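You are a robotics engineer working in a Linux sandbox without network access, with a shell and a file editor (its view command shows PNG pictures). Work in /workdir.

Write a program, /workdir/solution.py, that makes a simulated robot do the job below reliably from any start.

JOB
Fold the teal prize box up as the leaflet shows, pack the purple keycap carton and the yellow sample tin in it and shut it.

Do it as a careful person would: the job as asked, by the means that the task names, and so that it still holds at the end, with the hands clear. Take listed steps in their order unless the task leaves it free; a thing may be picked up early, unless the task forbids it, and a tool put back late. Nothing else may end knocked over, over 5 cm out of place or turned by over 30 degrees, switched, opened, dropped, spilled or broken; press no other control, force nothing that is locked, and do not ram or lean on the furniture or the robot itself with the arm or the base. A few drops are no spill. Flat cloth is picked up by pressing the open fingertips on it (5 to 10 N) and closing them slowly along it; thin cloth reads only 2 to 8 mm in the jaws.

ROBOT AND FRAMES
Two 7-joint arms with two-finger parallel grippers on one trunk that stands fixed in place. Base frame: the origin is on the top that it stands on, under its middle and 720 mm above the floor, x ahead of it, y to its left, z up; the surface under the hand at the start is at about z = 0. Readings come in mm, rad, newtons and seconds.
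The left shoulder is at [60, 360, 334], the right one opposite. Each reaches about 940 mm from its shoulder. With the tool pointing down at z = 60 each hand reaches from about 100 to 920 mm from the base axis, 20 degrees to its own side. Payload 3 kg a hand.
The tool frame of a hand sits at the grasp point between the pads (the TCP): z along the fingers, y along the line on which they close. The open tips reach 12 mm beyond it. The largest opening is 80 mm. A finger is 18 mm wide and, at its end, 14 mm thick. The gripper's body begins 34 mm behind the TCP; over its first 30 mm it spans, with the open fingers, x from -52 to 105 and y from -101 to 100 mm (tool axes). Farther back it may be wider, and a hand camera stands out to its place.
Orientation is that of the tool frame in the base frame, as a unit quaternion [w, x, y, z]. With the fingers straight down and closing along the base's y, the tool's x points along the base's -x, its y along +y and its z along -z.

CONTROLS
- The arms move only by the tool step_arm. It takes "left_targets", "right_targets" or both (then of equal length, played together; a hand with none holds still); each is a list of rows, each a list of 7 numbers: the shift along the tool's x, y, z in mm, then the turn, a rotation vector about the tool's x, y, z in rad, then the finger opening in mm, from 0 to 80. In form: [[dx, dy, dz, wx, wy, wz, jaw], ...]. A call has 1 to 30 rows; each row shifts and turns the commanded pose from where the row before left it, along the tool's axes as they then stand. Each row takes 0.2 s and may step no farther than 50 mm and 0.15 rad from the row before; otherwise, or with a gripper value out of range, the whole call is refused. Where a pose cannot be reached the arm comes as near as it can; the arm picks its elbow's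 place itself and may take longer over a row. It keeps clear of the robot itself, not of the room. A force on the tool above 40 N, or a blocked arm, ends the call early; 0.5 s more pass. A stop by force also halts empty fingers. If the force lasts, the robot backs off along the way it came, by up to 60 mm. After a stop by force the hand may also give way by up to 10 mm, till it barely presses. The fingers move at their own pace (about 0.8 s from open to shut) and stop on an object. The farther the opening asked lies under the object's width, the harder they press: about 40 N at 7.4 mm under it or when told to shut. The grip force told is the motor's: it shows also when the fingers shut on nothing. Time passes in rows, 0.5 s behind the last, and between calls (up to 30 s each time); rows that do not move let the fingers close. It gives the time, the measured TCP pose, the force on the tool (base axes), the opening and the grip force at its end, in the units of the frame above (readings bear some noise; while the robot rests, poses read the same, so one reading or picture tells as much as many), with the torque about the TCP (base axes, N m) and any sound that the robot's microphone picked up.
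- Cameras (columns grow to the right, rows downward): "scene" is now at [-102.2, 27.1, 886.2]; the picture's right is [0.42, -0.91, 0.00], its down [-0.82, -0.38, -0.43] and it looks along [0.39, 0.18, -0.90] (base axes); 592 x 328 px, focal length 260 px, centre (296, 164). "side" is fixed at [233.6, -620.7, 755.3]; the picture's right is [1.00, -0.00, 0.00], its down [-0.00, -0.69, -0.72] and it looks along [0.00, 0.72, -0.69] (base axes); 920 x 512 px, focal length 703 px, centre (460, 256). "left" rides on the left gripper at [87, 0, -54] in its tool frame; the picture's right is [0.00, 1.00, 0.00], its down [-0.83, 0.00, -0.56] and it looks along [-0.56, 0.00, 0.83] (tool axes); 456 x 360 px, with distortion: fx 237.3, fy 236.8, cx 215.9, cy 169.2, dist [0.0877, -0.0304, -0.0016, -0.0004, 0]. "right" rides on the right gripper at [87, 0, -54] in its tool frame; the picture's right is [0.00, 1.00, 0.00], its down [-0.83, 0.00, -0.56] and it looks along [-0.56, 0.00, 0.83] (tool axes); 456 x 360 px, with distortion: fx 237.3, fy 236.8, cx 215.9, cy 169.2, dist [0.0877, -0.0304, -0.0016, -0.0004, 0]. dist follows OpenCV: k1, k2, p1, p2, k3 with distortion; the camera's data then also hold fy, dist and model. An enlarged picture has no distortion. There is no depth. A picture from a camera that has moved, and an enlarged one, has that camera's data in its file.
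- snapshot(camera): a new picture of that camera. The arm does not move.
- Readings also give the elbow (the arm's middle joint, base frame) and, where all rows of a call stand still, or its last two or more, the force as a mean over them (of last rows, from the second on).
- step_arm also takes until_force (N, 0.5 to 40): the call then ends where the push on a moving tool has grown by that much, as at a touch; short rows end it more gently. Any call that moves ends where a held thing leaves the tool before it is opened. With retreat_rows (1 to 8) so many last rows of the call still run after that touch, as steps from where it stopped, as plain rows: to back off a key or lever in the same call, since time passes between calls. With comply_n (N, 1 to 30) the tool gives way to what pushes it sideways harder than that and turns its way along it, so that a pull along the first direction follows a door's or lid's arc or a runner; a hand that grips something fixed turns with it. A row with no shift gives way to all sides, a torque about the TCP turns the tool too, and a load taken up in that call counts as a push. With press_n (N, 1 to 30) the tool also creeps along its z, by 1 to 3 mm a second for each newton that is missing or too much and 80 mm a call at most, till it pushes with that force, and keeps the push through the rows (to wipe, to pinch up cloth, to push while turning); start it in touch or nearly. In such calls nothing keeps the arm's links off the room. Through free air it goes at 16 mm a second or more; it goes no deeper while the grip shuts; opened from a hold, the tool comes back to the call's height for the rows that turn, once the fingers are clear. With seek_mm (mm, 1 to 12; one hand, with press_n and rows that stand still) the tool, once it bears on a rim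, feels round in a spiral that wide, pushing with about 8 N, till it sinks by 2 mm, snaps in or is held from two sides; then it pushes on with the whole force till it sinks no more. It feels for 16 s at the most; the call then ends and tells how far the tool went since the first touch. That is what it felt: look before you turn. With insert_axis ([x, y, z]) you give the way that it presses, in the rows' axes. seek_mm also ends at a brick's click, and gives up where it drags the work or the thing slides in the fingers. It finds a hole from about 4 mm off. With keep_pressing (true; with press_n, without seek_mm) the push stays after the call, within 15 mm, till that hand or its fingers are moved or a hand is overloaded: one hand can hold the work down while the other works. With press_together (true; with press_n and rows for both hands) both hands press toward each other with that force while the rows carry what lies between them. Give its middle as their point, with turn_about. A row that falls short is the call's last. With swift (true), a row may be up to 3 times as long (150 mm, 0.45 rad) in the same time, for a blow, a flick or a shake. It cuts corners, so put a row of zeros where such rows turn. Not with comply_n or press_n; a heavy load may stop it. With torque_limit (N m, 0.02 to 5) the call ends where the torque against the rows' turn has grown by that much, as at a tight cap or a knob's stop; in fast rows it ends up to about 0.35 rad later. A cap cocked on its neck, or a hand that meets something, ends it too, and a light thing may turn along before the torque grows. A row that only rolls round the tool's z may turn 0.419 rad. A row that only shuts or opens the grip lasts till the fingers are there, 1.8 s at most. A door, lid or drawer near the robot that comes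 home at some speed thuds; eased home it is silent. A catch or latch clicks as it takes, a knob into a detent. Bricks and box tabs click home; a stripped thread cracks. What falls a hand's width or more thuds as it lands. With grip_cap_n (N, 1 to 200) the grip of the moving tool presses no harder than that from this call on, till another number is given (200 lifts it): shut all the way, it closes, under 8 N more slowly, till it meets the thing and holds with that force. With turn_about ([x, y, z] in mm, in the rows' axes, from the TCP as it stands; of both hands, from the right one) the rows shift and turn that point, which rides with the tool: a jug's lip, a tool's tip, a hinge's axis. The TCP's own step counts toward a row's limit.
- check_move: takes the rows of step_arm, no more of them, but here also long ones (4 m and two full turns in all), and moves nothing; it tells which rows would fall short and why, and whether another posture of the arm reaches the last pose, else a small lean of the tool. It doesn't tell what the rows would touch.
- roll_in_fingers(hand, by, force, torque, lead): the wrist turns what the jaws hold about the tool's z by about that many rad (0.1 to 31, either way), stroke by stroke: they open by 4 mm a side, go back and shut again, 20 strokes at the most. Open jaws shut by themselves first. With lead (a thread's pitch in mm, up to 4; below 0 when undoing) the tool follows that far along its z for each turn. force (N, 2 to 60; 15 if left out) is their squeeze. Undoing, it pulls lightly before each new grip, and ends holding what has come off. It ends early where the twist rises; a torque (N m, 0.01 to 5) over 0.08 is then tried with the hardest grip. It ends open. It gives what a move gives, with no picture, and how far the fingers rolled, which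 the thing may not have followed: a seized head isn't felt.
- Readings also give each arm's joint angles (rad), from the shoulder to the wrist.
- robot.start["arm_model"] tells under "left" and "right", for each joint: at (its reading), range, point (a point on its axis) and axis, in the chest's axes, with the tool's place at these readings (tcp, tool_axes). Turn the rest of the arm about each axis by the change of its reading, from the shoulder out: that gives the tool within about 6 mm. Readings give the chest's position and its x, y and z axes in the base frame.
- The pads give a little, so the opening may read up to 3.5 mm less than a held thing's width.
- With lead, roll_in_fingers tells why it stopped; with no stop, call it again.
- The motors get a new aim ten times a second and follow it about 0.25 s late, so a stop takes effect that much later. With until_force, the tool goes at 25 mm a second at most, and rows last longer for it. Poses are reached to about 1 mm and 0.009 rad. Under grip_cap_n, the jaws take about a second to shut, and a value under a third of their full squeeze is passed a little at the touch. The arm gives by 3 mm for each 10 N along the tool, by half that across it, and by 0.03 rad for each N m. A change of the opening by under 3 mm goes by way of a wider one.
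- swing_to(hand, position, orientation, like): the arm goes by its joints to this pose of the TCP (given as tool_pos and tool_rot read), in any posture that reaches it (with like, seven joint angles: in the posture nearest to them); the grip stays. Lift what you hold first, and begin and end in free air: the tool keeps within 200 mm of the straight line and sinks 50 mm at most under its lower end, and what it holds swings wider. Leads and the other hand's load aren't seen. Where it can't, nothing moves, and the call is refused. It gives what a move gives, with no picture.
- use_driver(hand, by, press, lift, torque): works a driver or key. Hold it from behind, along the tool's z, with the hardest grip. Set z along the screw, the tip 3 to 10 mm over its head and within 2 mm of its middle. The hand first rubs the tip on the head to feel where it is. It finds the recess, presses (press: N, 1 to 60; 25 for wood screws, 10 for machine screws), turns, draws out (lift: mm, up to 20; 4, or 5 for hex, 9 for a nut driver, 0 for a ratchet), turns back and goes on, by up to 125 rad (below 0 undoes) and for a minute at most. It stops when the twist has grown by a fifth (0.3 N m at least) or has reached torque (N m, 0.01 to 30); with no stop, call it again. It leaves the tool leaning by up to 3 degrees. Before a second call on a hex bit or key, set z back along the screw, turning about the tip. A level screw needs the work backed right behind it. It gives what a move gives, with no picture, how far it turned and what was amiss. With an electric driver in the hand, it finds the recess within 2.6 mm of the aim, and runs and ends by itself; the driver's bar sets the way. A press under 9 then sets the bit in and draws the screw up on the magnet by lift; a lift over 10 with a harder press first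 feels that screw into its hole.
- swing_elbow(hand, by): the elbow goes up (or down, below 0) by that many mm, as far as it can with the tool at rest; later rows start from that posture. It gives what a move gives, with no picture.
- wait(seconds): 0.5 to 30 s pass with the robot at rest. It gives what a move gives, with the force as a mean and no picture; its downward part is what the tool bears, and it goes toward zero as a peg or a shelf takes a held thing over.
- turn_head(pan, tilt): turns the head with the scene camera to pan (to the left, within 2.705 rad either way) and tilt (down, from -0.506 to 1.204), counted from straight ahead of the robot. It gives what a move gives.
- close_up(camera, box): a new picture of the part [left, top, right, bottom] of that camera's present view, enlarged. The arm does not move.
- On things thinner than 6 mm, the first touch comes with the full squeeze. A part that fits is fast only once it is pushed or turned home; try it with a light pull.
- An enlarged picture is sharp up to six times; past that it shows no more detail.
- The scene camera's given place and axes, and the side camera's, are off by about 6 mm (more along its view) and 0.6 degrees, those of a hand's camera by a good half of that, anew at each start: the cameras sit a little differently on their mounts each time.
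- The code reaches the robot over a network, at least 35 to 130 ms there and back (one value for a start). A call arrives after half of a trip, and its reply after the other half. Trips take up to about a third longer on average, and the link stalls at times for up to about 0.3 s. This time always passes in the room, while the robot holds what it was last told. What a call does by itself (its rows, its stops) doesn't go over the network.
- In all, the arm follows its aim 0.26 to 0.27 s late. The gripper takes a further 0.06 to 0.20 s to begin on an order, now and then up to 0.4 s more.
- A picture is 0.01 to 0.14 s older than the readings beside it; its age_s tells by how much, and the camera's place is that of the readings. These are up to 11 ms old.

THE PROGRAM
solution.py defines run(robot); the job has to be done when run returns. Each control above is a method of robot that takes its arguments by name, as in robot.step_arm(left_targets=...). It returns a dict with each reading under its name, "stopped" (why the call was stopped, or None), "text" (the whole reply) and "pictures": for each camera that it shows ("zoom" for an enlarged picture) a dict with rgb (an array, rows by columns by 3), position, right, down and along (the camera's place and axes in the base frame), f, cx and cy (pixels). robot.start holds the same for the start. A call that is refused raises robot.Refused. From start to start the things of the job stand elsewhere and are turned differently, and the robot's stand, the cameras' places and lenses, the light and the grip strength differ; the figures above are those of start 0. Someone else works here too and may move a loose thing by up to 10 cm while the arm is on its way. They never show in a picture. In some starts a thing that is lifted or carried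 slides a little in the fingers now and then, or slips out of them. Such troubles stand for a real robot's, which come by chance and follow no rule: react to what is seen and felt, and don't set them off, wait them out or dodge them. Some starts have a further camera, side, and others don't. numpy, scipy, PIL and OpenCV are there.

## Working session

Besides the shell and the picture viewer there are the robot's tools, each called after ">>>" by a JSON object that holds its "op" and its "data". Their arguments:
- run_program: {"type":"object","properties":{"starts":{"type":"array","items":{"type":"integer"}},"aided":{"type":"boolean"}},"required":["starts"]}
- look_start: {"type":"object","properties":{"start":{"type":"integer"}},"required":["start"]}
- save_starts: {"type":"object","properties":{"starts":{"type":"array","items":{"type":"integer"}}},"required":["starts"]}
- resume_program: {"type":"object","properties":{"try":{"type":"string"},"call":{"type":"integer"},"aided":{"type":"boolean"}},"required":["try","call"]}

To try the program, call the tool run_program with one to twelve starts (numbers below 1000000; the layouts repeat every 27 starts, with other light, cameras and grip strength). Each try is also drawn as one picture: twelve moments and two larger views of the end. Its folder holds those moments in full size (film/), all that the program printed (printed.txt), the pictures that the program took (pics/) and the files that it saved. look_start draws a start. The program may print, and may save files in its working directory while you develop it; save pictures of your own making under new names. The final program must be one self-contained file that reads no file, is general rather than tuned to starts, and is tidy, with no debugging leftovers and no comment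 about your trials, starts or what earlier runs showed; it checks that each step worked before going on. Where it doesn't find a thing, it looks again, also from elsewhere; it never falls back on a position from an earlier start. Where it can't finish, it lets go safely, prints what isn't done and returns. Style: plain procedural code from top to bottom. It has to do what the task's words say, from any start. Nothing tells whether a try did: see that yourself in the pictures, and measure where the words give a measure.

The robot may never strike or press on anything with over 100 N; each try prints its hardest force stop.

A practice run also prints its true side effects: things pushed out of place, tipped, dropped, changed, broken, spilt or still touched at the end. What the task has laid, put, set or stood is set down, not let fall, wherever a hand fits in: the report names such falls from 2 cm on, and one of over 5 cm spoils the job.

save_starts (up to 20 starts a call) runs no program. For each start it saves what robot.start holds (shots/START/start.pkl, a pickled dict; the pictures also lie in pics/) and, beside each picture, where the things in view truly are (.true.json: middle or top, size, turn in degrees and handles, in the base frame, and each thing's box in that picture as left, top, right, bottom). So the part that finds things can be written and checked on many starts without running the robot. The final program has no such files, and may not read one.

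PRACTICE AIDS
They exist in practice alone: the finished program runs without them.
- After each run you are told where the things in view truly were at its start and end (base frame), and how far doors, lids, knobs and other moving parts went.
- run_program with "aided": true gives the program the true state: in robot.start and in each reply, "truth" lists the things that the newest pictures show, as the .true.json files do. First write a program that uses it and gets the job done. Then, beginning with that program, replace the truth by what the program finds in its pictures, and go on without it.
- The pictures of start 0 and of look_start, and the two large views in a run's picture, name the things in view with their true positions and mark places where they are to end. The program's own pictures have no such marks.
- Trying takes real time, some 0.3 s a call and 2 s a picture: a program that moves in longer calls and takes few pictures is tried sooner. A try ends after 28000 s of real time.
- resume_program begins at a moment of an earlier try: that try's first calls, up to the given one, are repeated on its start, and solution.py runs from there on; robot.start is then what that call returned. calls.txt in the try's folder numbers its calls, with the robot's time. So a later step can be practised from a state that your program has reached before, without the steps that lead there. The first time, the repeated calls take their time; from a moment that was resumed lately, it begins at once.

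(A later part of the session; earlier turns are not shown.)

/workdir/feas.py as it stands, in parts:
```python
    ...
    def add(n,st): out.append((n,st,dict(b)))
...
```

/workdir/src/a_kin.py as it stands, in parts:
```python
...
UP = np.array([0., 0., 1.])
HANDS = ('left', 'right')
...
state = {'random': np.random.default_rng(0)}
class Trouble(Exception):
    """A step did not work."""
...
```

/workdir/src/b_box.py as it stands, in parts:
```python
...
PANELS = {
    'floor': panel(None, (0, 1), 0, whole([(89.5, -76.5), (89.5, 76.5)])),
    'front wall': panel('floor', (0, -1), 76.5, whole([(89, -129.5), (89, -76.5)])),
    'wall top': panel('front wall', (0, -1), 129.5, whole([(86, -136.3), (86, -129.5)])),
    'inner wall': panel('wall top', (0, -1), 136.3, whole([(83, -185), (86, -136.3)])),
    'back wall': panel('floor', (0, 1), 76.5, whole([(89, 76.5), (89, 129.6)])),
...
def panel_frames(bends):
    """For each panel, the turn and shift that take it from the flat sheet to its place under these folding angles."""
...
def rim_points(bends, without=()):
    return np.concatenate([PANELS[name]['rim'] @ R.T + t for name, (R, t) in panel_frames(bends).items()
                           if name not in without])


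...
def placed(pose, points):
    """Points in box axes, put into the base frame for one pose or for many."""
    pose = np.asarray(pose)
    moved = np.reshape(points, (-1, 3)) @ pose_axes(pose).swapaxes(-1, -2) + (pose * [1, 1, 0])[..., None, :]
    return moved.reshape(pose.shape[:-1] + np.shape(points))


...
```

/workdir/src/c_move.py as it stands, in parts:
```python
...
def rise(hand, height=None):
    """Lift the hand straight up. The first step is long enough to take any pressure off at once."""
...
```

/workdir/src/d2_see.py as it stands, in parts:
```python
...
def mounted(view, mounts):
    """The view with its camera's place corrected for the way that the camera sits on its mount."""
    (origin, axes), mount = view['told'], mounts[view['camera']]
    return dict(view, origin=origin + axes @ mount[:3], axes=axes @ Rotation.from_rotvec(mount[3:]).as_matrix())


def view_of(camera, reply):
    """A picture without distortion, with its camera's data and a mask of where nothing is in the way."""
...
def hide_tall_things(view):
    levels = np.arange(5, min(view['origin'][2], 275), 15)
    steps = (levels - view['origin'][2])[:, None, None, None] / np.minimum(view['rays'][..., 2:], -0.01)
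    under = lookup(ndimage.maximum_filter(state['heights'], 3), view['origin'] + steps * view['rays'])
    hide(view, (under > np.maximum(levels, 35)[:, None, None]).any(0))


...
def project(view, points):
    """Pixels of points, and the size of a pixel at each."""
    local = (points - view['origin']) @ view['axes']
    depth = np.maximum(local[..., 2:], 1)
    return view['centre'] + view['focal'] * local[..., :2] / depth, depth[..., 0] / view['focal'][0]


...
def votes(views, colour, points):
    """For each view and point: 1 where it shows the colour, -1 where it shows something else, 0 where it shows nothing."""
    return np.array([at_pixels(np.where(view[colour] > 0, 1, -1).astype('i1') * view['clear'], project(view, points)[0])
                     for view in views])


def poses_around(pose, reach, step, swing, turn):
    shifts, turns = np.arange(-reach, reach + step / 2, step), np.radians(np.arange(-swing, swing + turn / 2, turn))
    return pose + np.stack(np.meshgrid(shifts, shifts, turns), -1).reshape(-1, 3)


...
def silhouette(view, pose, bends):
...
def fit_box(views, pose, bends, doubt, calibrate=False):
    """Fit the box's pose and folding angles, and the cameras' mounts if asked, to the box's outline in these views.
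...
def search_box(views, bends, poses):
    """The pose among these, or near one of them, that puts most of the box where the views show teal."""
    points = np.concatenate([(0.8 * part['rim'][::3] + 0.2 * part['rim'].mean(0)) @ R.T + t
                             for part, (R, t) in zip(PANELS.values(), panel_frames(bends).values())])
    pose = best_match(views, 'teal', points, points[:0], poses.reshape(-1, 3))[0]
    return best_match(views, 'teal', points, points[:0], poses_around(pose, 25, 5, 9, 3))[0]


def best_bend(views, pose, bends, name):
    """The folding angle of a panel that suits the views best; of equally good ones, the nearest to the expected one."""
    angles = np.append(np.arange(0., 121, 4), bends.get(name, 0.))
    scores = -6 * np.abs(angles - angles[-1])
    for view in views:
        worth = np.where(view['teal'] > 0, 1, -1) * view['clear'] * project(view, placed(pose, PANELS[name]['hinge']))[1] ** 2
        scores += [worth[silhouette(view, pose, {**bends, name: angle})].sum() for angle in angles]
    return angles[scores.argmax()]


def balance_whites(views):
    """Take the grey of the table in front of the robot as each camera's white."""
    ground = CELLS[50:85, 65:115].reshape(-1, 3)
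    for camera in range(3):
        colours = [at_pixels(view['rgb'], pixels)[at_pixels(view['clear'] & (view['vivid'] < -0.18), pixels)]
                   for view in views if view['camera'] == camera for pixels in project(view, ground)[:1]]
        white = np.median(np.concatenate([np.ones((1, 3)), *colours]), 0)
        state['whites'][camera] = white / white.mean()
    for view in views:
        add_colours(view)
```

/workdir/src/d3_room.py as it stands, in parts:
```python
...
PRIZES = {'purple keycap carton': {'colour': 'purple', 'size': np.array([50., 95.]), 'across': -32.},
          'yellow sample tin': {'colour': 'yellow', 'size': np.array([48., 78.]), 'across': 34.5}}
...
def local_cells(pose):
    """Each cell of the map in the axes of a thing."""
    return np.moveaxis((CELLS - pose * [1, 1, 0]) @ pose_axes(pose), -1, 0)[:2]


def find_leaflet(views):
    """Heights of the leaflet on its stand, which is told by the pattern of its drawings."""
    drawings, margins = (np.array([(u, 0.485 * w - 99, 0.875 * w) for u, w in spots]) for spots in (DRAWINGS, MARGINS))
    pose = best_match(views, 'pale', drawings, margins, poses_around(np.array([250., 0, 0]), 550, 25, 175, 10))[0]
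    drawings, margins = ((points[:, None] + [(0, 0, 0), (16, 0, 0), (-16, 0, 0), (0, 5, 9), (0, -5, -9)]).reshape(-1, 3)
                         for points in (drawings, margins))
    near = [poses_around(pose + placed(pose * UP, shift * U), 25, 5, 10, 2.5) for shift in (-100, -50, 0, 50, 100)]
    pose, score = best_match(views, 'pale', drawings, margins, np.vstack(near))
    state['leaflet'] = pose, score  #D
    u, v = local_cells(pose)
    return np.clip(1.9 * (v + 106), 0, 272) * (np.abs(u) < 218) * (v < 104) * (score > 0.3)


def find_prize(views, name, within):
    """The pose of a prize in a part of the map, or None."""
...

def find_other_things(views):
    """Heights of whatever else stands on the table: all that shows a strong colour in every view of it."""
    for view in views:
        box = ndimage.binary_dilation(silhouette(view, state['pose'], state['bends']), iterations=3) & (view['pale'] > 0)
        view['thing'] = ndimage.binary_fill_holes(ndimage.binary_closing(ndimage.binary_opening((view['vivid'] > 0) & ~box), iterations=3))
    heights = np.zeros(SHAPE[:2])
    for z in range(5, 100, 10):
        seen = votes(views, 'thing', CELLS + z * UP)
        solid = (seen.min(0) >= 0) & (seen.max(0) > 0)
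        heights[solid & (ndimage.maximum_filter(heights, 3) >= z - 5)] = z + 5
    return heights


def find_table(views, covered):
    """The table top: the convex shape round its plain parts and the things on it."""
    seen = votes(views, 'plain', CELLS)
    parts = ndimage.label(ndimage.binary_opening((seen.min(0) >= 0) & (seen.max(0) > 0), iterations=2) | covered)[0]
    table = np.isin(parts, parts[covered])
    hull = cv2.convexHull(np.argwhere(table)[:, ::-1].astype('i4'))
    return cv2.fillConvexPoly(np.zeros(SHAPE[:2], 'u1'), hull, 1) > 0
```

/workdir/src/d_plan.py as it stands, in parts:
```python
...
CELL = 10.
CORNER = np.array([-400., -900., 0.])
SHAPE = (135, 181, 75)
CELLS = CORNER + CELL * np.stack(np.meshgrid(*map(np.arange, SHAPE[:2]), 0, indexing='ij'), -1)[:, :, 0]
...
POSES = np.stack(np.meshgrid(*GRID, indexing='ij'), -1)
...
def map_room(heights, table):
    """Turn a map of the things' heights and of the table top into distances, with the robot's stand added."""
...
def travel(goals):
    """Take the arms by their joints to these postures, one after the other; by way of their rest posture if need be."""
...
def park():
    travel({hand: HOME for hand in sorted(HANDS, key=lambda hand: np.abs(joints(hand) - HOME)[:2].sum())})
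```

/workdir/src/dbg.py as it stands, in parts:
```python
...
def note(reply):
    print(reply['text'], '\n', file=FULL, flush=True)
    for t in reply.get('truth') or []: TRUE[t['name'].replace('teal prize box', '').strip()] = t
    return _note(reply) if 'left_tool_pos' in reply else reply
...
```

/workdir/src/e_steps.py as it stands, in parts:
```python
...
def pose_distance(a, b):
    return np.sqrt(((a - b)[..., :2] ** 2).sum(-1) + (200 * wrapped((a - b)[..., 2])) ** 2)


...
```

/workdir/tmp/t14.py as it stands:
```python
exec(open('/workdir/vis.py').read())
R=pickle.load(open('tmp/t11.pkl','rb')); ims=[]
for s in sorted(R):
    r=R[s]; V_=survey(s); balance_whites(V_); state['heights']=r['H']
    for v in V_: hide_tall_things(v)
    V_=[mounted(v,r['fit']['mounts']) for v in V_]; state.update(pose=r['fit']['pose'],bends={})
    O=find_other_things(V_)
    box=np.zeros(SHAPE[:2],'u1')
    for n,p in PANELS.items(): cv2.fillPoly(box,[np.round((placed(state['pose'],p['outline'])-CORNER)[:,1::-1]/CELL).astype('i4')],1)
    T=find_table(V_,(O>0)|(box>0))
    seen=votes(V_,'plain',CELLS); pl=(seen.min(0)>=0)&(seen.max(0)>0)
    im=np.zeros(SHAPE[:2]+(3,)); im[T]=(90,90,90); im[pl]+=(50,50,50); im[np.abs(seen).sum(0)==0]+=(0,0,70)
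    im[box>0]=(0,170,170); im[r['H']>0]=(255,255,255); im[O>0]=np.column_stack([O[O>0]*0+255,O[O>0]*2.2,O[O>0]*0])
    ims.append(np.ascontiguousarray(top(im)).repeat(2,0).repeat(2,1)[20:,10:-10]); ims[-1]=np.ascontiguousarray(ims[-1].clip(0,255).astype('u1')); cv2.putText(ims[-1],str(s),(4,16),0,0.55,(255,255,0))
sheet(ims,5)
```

View /workdir/tmp/a.png

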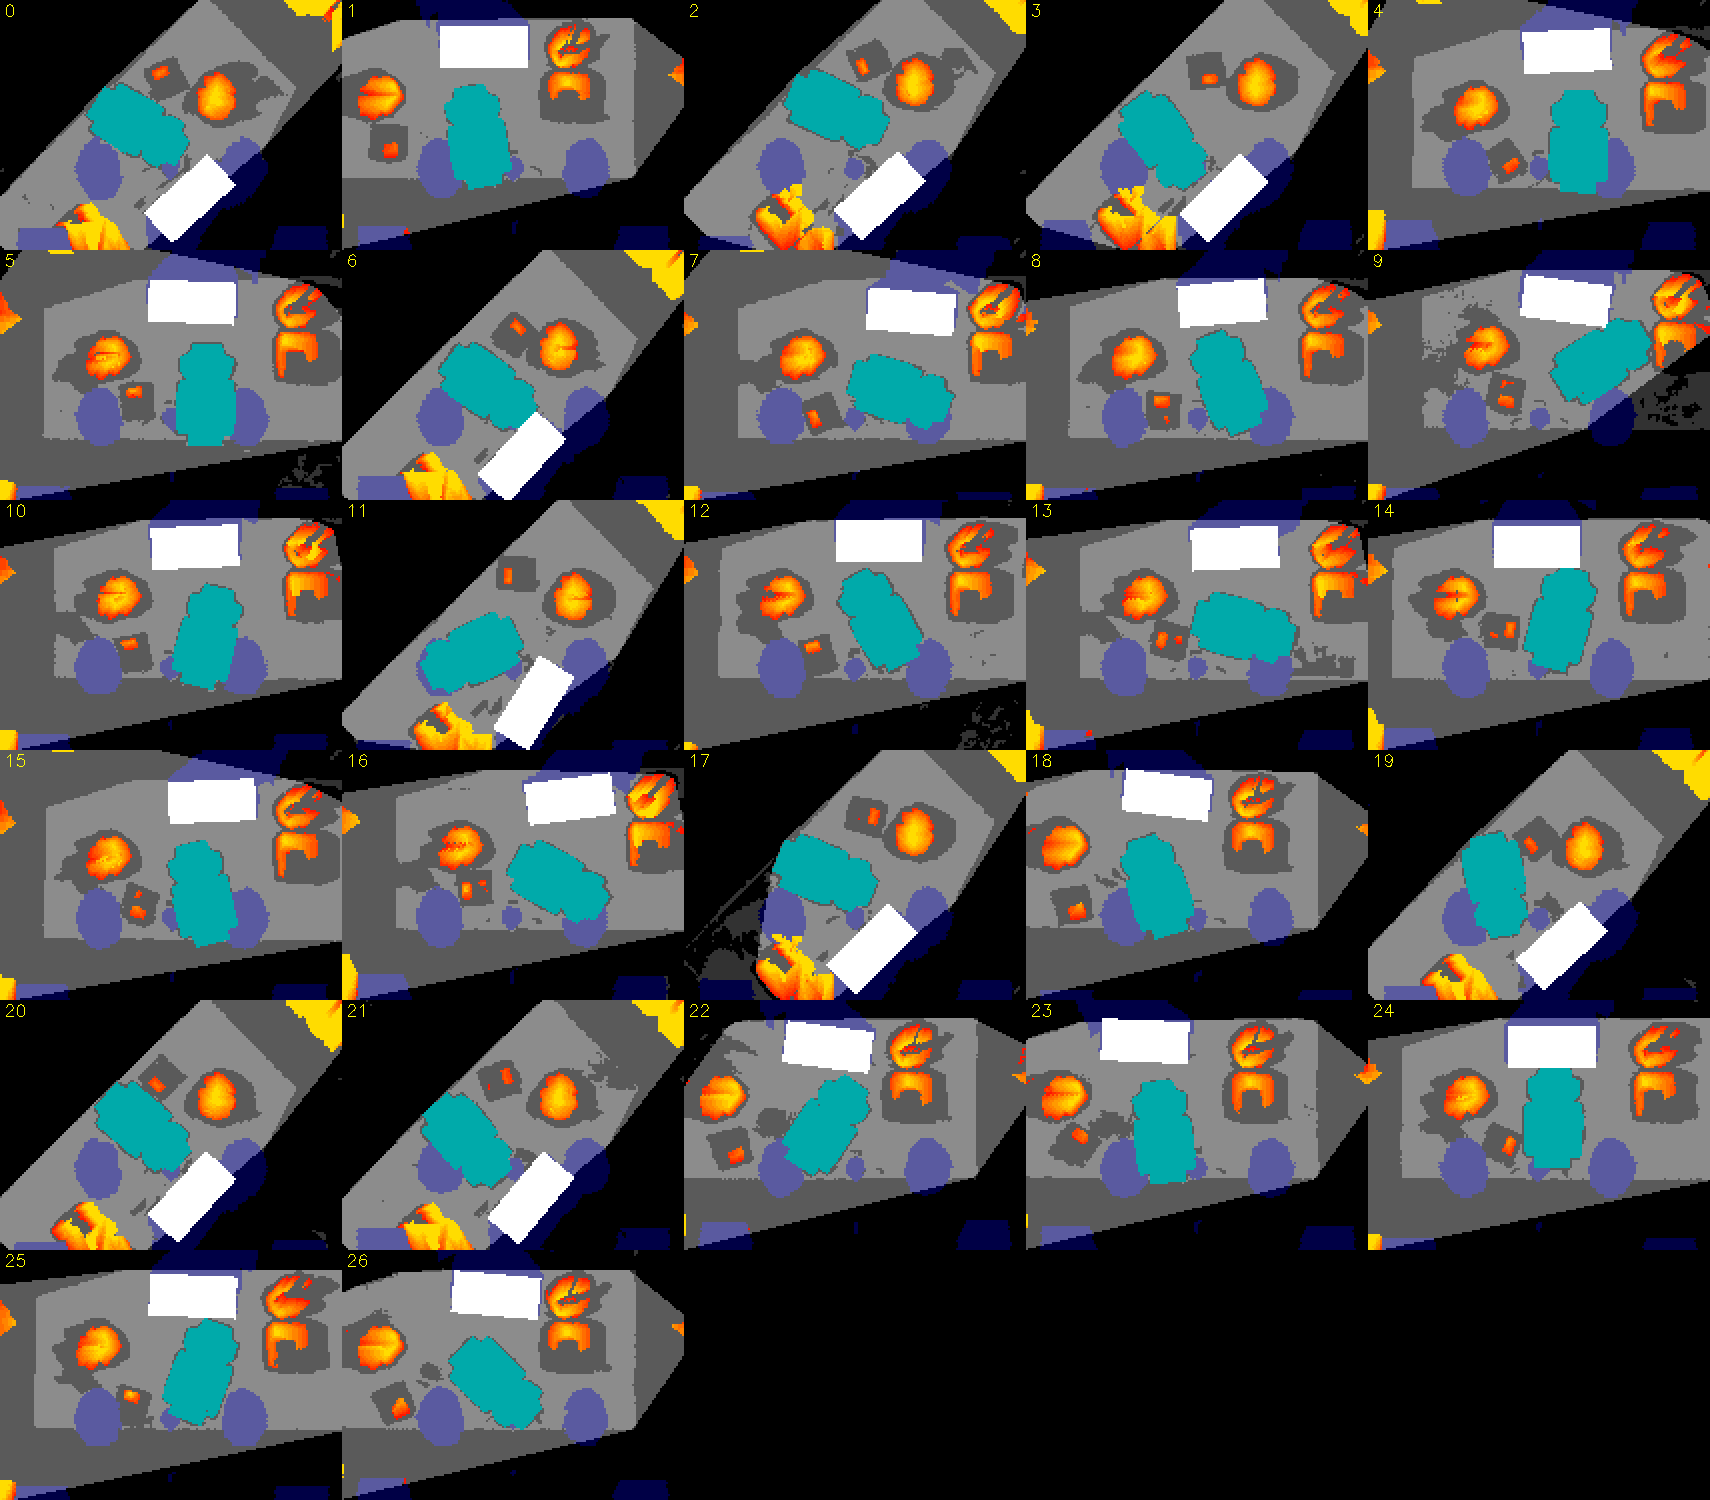

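```bash
cd /workdir && python3 - <<'E'
s=open('src/d3_room.py').read()
a=s.index('def find_other_things')
s=s[:a]+'''def find_table(views, covered):
    """The table top: the convex shape round the box and the plain grey that goes on from it."""
    parts = ndimage.label(ndimage.binary_opening((votes(views, 'plain', CELLS) > 0).any(0) | covered, iterations=3) | covered)[0]
    hull = cv2.convexHull(np.argwhere(np.isin(parts, parts[covered]))[:, ::-1].astype('i4'))
    return cv2.fillConvexPoly(np.zeros(SHAPE[:2], 'u1'), hull, 1) > 0


def find_other_things(views, within):
    """Heights of whatever else lies on the table: all the space that no view can see through, if it shows some colour."""
    for view in views:
        box = ndimage.binary_dilation(silhouette(view, state['pose'], state['bends']) & (view['pale'] > 0), iterations=2)
        view['bare'] = ndimage.binary_opening(view['plain'] > 0, iterations=2) | box
    heights = np.zeros(SHAPE[:2])
    for z in range(0, 100, 10):
        seen = votes(views, 'bare', CELLS + (z + 3) * UP)
        heights[within & (seen.max(0) < 1) & (seen.min(0) < 0) & (heights >= z)] = z + 10
    parts = ndimage.label(ndimage.binary_opening(heights > 0, iterations=2))[0]
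    coloured = (parts > 0) & np.isin(parts, parts[(votes(views, 'vivid', CELLS + 10 * UP) > 0).any(0)])
    things = ndimage.binary_fill_holes(ndimage.binary_closing(coloured, iterations=2))
    return np.maximum(ndimage.grey_closing(heights, 7), 10) * things
'''
s=s.replace('''def find_leaflet(views):''','''def cells_under_box():
    mask = np.zeros(SHAPE[:2], 'u1')
    for name, (R, t) in panel_frames(state['bends']).items():
        corners = placed(state['pose'], PANELS[name]['outline'] @ R.T + t)
        cv2.fillPoly(mask, [np.round((corners - CORNER)[:, 1::-1] / CELL).astype('i4')], 1)
    return mask > 0


def find_leaflet(views):''')
open('src/d3_room.py','w').write(s)
s=open('tmp/t14.py').read()
s=s.replace('''    O=find_other_things(V_)
''','').replace("T=find_table(V_,(O>0)|(box>0))","T=find_table(V_,cells_under_box()); O=find_other_things(V_,T)")
s=s.replace("im[O>0]=np.column_stack([O[O>0]*0+255,O[O>0]*2.2,O[O>0]*0])","im[O>0]=np.column_stack([O[O>0]*0+255,O[O>0]*2.5,O[O>0]*0])")
open('tmp/t14.py','w').write(s)
E
python3 tmp/t14.py
```

```text
(no output)
```

View /workdir/tmp/a.png

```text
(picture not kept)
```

```bash
cd /workdir && cp -r src tmp/src_ctx5 && python3 - <<'E'
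s=open('src/d3_room.py').read()
s=s.replace('''    parts = ndimage.label(ndimage.binary_opening((votes(views, 'plain', CELLS) > 0).any(0) | covered, iterations=3) | covered)[0]
    hull = cv2.convexHull(np.argwhere(np.isin(parts, parts[covered]))[:, ::-1].astype('i4'))
''','''    plain = ndimage.binary_opening((votes(views, 'plain', CELLS) > 0).any(0), iterations=3)
    parts = ndimage.label(plain | ndimage.binary_dilation(covered, iterations=3))[0]
    top = np.isin(parts, parts[covered]) & plain | ndimage.binary_erosion(covered, iterations=6)
    hull = cv2.convexHull(np.argwhere(top)[:, ::-1].astype('i4'))
''')
s=s.replace('''    return np.maximum(ndimage.grey_closing(heights, 7), 10) * things
''','''    return ndimage.grey_dilation(np.maximum(ndimage.grey_closing(heights, 7), 10) * things, 3)


def cells_within(pose, size):
    u, v = local_cells(pose)
    return (np.abs(u) < size[0] / 2) & (np.abs(v) < size[1] / 2)


def update_map(with_prizes=True):
    heights = state['heights'].copy()
    if with_prizes:
        heights[cells_within(state['board'], (166, 166))] = 8
        for name, pose in state['prizes'].items():
            heights[cells_within(pose, PRIZES[name]['size'] + 8)] = 25
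    map_room(heights, state['table top'])


# ---------------------------------------------------------------- looking

TOUR = np.array([[0.1, -0.8, 0., 2.45, 0., 1.5, -1.47], [0.45, -0.2, 0., 2., 0., 1.35, -2.75], [-0.8, -0.23, 0., 2., 0., 1.35, -3.3]])


def picture(camera):
    return view_of(camera, state['robot'].snapshot(camera=camera))


def close_up(points):
    """An enlarged picture of these points from the head."""
    pixels = project(state['overview'], points)[0]
    size = np.array(state['overview']['clear'].shape[::-1])
    low = np.clip(pixels.min(0) - 14, 0, size - 60)
    return view_of('scene', state['robot'].close_up(camera='scene', box=[*low.tolist(), *np.clip(pixels.max(0) + 14, low + 60, size).tolist()]))


def tour(variant):
    """Pictures of the table from the head and from high postures of the free hands. Each variant looks from elsewhere."""
    views = []
    park()
    for pan in (0.5 * variant, -0.5 * variant, 0.) if variant else (0.,):
        note(state['robot'].turn_head(pan=pan, tilt=1.2))
        views.append(picture('scene'))
    state['overview'] = views[-1]
    for hand in free_hands():
        for q in TOUR + variant * np.array([-0.12, 0, 0, 0, 0, 0, 0.9]):
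            travel({hand: q})
            views.append(picture(hand))
        park()
    return views


def survey():
    """Find the box, the prizes, the table and what else is on it, and learn how the cameras sit on their mounts."""
    map_room(270. * (CELLS[..., 0] > 380), np.ones(SHAPE[:2], bool))
    for hand in HANDS:
        rise(hand, 400)
    views = []
    for variant in range(3):
        views += tour(variant)
        if make_out_room(views):
            return update_map()
    raise Trouble('the box or a prize is not to be found')


def make_out_room(views):
    balance_whites(views)
    state['heights'] = find_leaflet(views)
    for view in views:
        hide_tall_things(view)
    fit = max((fit_box(views, search_box(views, {}, poses), {}, 30, True) for poses in np.split(POSES[::2, ::2], 4, 2)),
              key=lambda fit: fit['share'])
    if fit['share'] < 0.75:
        return False
    state['pose'], state['mounts'] = fit['pose'], fit['mounts']
    views = [mounted(view, fit['mounts']) for view in views]
    state['prizes'] = {name: find_prize(views, name, np.ones(SHAPE[:2], bool)) for name in PRIZES}
    if any(pose is None for pose in state['prizes'].values()):
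        return False
    carton, tin = state['prizes'].values()
    state['board'] = np.append((carton + tin)[:2] / 2, np.arctan2(*(tin - carton)[1::-1]))
    state['board'] += placed(state['board'] * UP, -12 * V)
    state['table top'] = find_table(views, cells_under_box())
    others = find_other_things(views, state['table top'] & ~cells_within(state['board'], (190, 190)))
    state['heights'] = np.maximum(state['heights'], others)
    return True


def see_box(outcomes=({},)):
    """Get the arms out of the way and find the box again, and which of these sets of folding angles it has come to."""
    park()
    pose, bends = state['pose'], state['bends'] | outcomes[0]
    views = [close_up(placed(pose, np.vstack([rim_points(bends), rim_points(state['bends'])])))]
    for attempt in range(4):
        if attempt:
            views += tour(attempt - 2) if attempt > 1 else [picture(camera) for camera in ('scene', *free_hands())]
            pose = search_box(views, bends, poses_around(state['pose'], 140, 20, 60 * attempt, 10))
        for doubt in (20, 8):
            pose = fit_box(views, pose, bends, doubt)['pose']
            outcome = best_outcome(views, pose, outcomes)
            bends = state['bends'] | outcome
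        fit = fit_box(views, pose, bends, 8)
        trace_look('park', fit, views, outcome)  #D
        if fit['share'] > 0.75 - 0.05 * attempt and fit['length'] > 300:
            state['pose'], state['bends'] = fit['pose'], bends
            return views
    raise Trouble('the box is not to be found')


def check_box(hands):
    """Look at the box once more from the hands above it."""
    views = [picture(hand) for hand in hands]
    fit = fit_box(views, state['pose'], state['bends'], 10)
    trace_look('hover', fit, views)  #D
    if fit['length'] > 100 and fit['share'] < 0.55 or pose_distance(fit['pose'], state['pose']) > 20:
        raise Trouble('the box is not where it was')
    state['pose'] = fit['pose']


def see_prize(name, views):
    """Find a prize again, in these views or else from farther round."""
    for attempt in range(4):
        pose = find_prize(views, name, state['table top'])
        if pose is not None:
            return pose
        views = views + (tour(attempt - 1) if attempt else [picture('scene')])
    raise Trouble('the %s is not to be found' % name)
''')
open('src/d3_room.py','w').write(s)

s=open('src/d2_see.py').read()
a=s.index('def best_bend'); b=s.index('def balance_whites')
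s=s[:a]+'''def best_outcome(views, pose, outcomes):
    """The set of folding angles that suits the views best; of equally good ones, the nearest to the first."""
    scores = [-6. * sum(abs(outcome[name] - outcomes[0][name]) for name in outcome) for outcome in outcomes]
    for view in views:
        worth = np.where(view['teal'] > 0, 1, -1) * view['clear'] * project(view, pose * [1, 1, 0])[1].clip(0, 4) ** 2
        scores = np.add(scores, [worth[silhouette(view, pose, state['bends'] | outcome)].sum() for outcome in outcomes])
    return outcomes[np.argmax(scores)]


'''+s[b:]
open('src/d2_see.py','w').write(s)
E
sed -n 1,200p tmp/t5.py | head -60
```

```text
import sys; exec(open('/workdir/feas.py').read().split("if __name__")[0])
b={n:90 for n in PANELS if any(w in n for w in('side','ear','front wall','top','inner'))}
S=[('back',back_step(b),dict(b))]; b['back wall']=22
S.append(('Rw',flat_step('right lid wing',168,b),dict(b))); b['right lid wing']=100
S.append(('Lw',flat_step('left lid wing',168,b),dict(b))); b['left lid wing']=100
S.append(('fl',flat_step('lid flap',170,b),dict(b))); b['lid flap']=55
S.append(('lid',lid_step(b),dict(b)))
for n,s,_ in S: print(n,len(s['worker']),[(o['spot'][:2].round().tolist(),o['keys'][1][1][:,0].round(1).tolist()) for o in s.get('holder',[])])
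for s in map(int,sys.argv[1:]):
    load(s); print('start',s)
    for n,st,b in S[-1:]:
        eff,bef,room=pose_graph(b)
        I=np.nonzero((room>8)&np.isfinite(eff))[0]; P=POSES.reshape(-1,3)
        J=np.random.default_rng(0).permutation(I)[:400]
        sc=np.array([r[0] for r in assignments(st,P[J])])
        print(f'  {n:6} free {len(I):5} ok {(sc>0).mean():.2f} good {(sc>12).mean():.2f} best {sc.max():4.0f}', 'here %.0f'%assignments(st,np.array([[378,40,1.06]]))[0][0])
```

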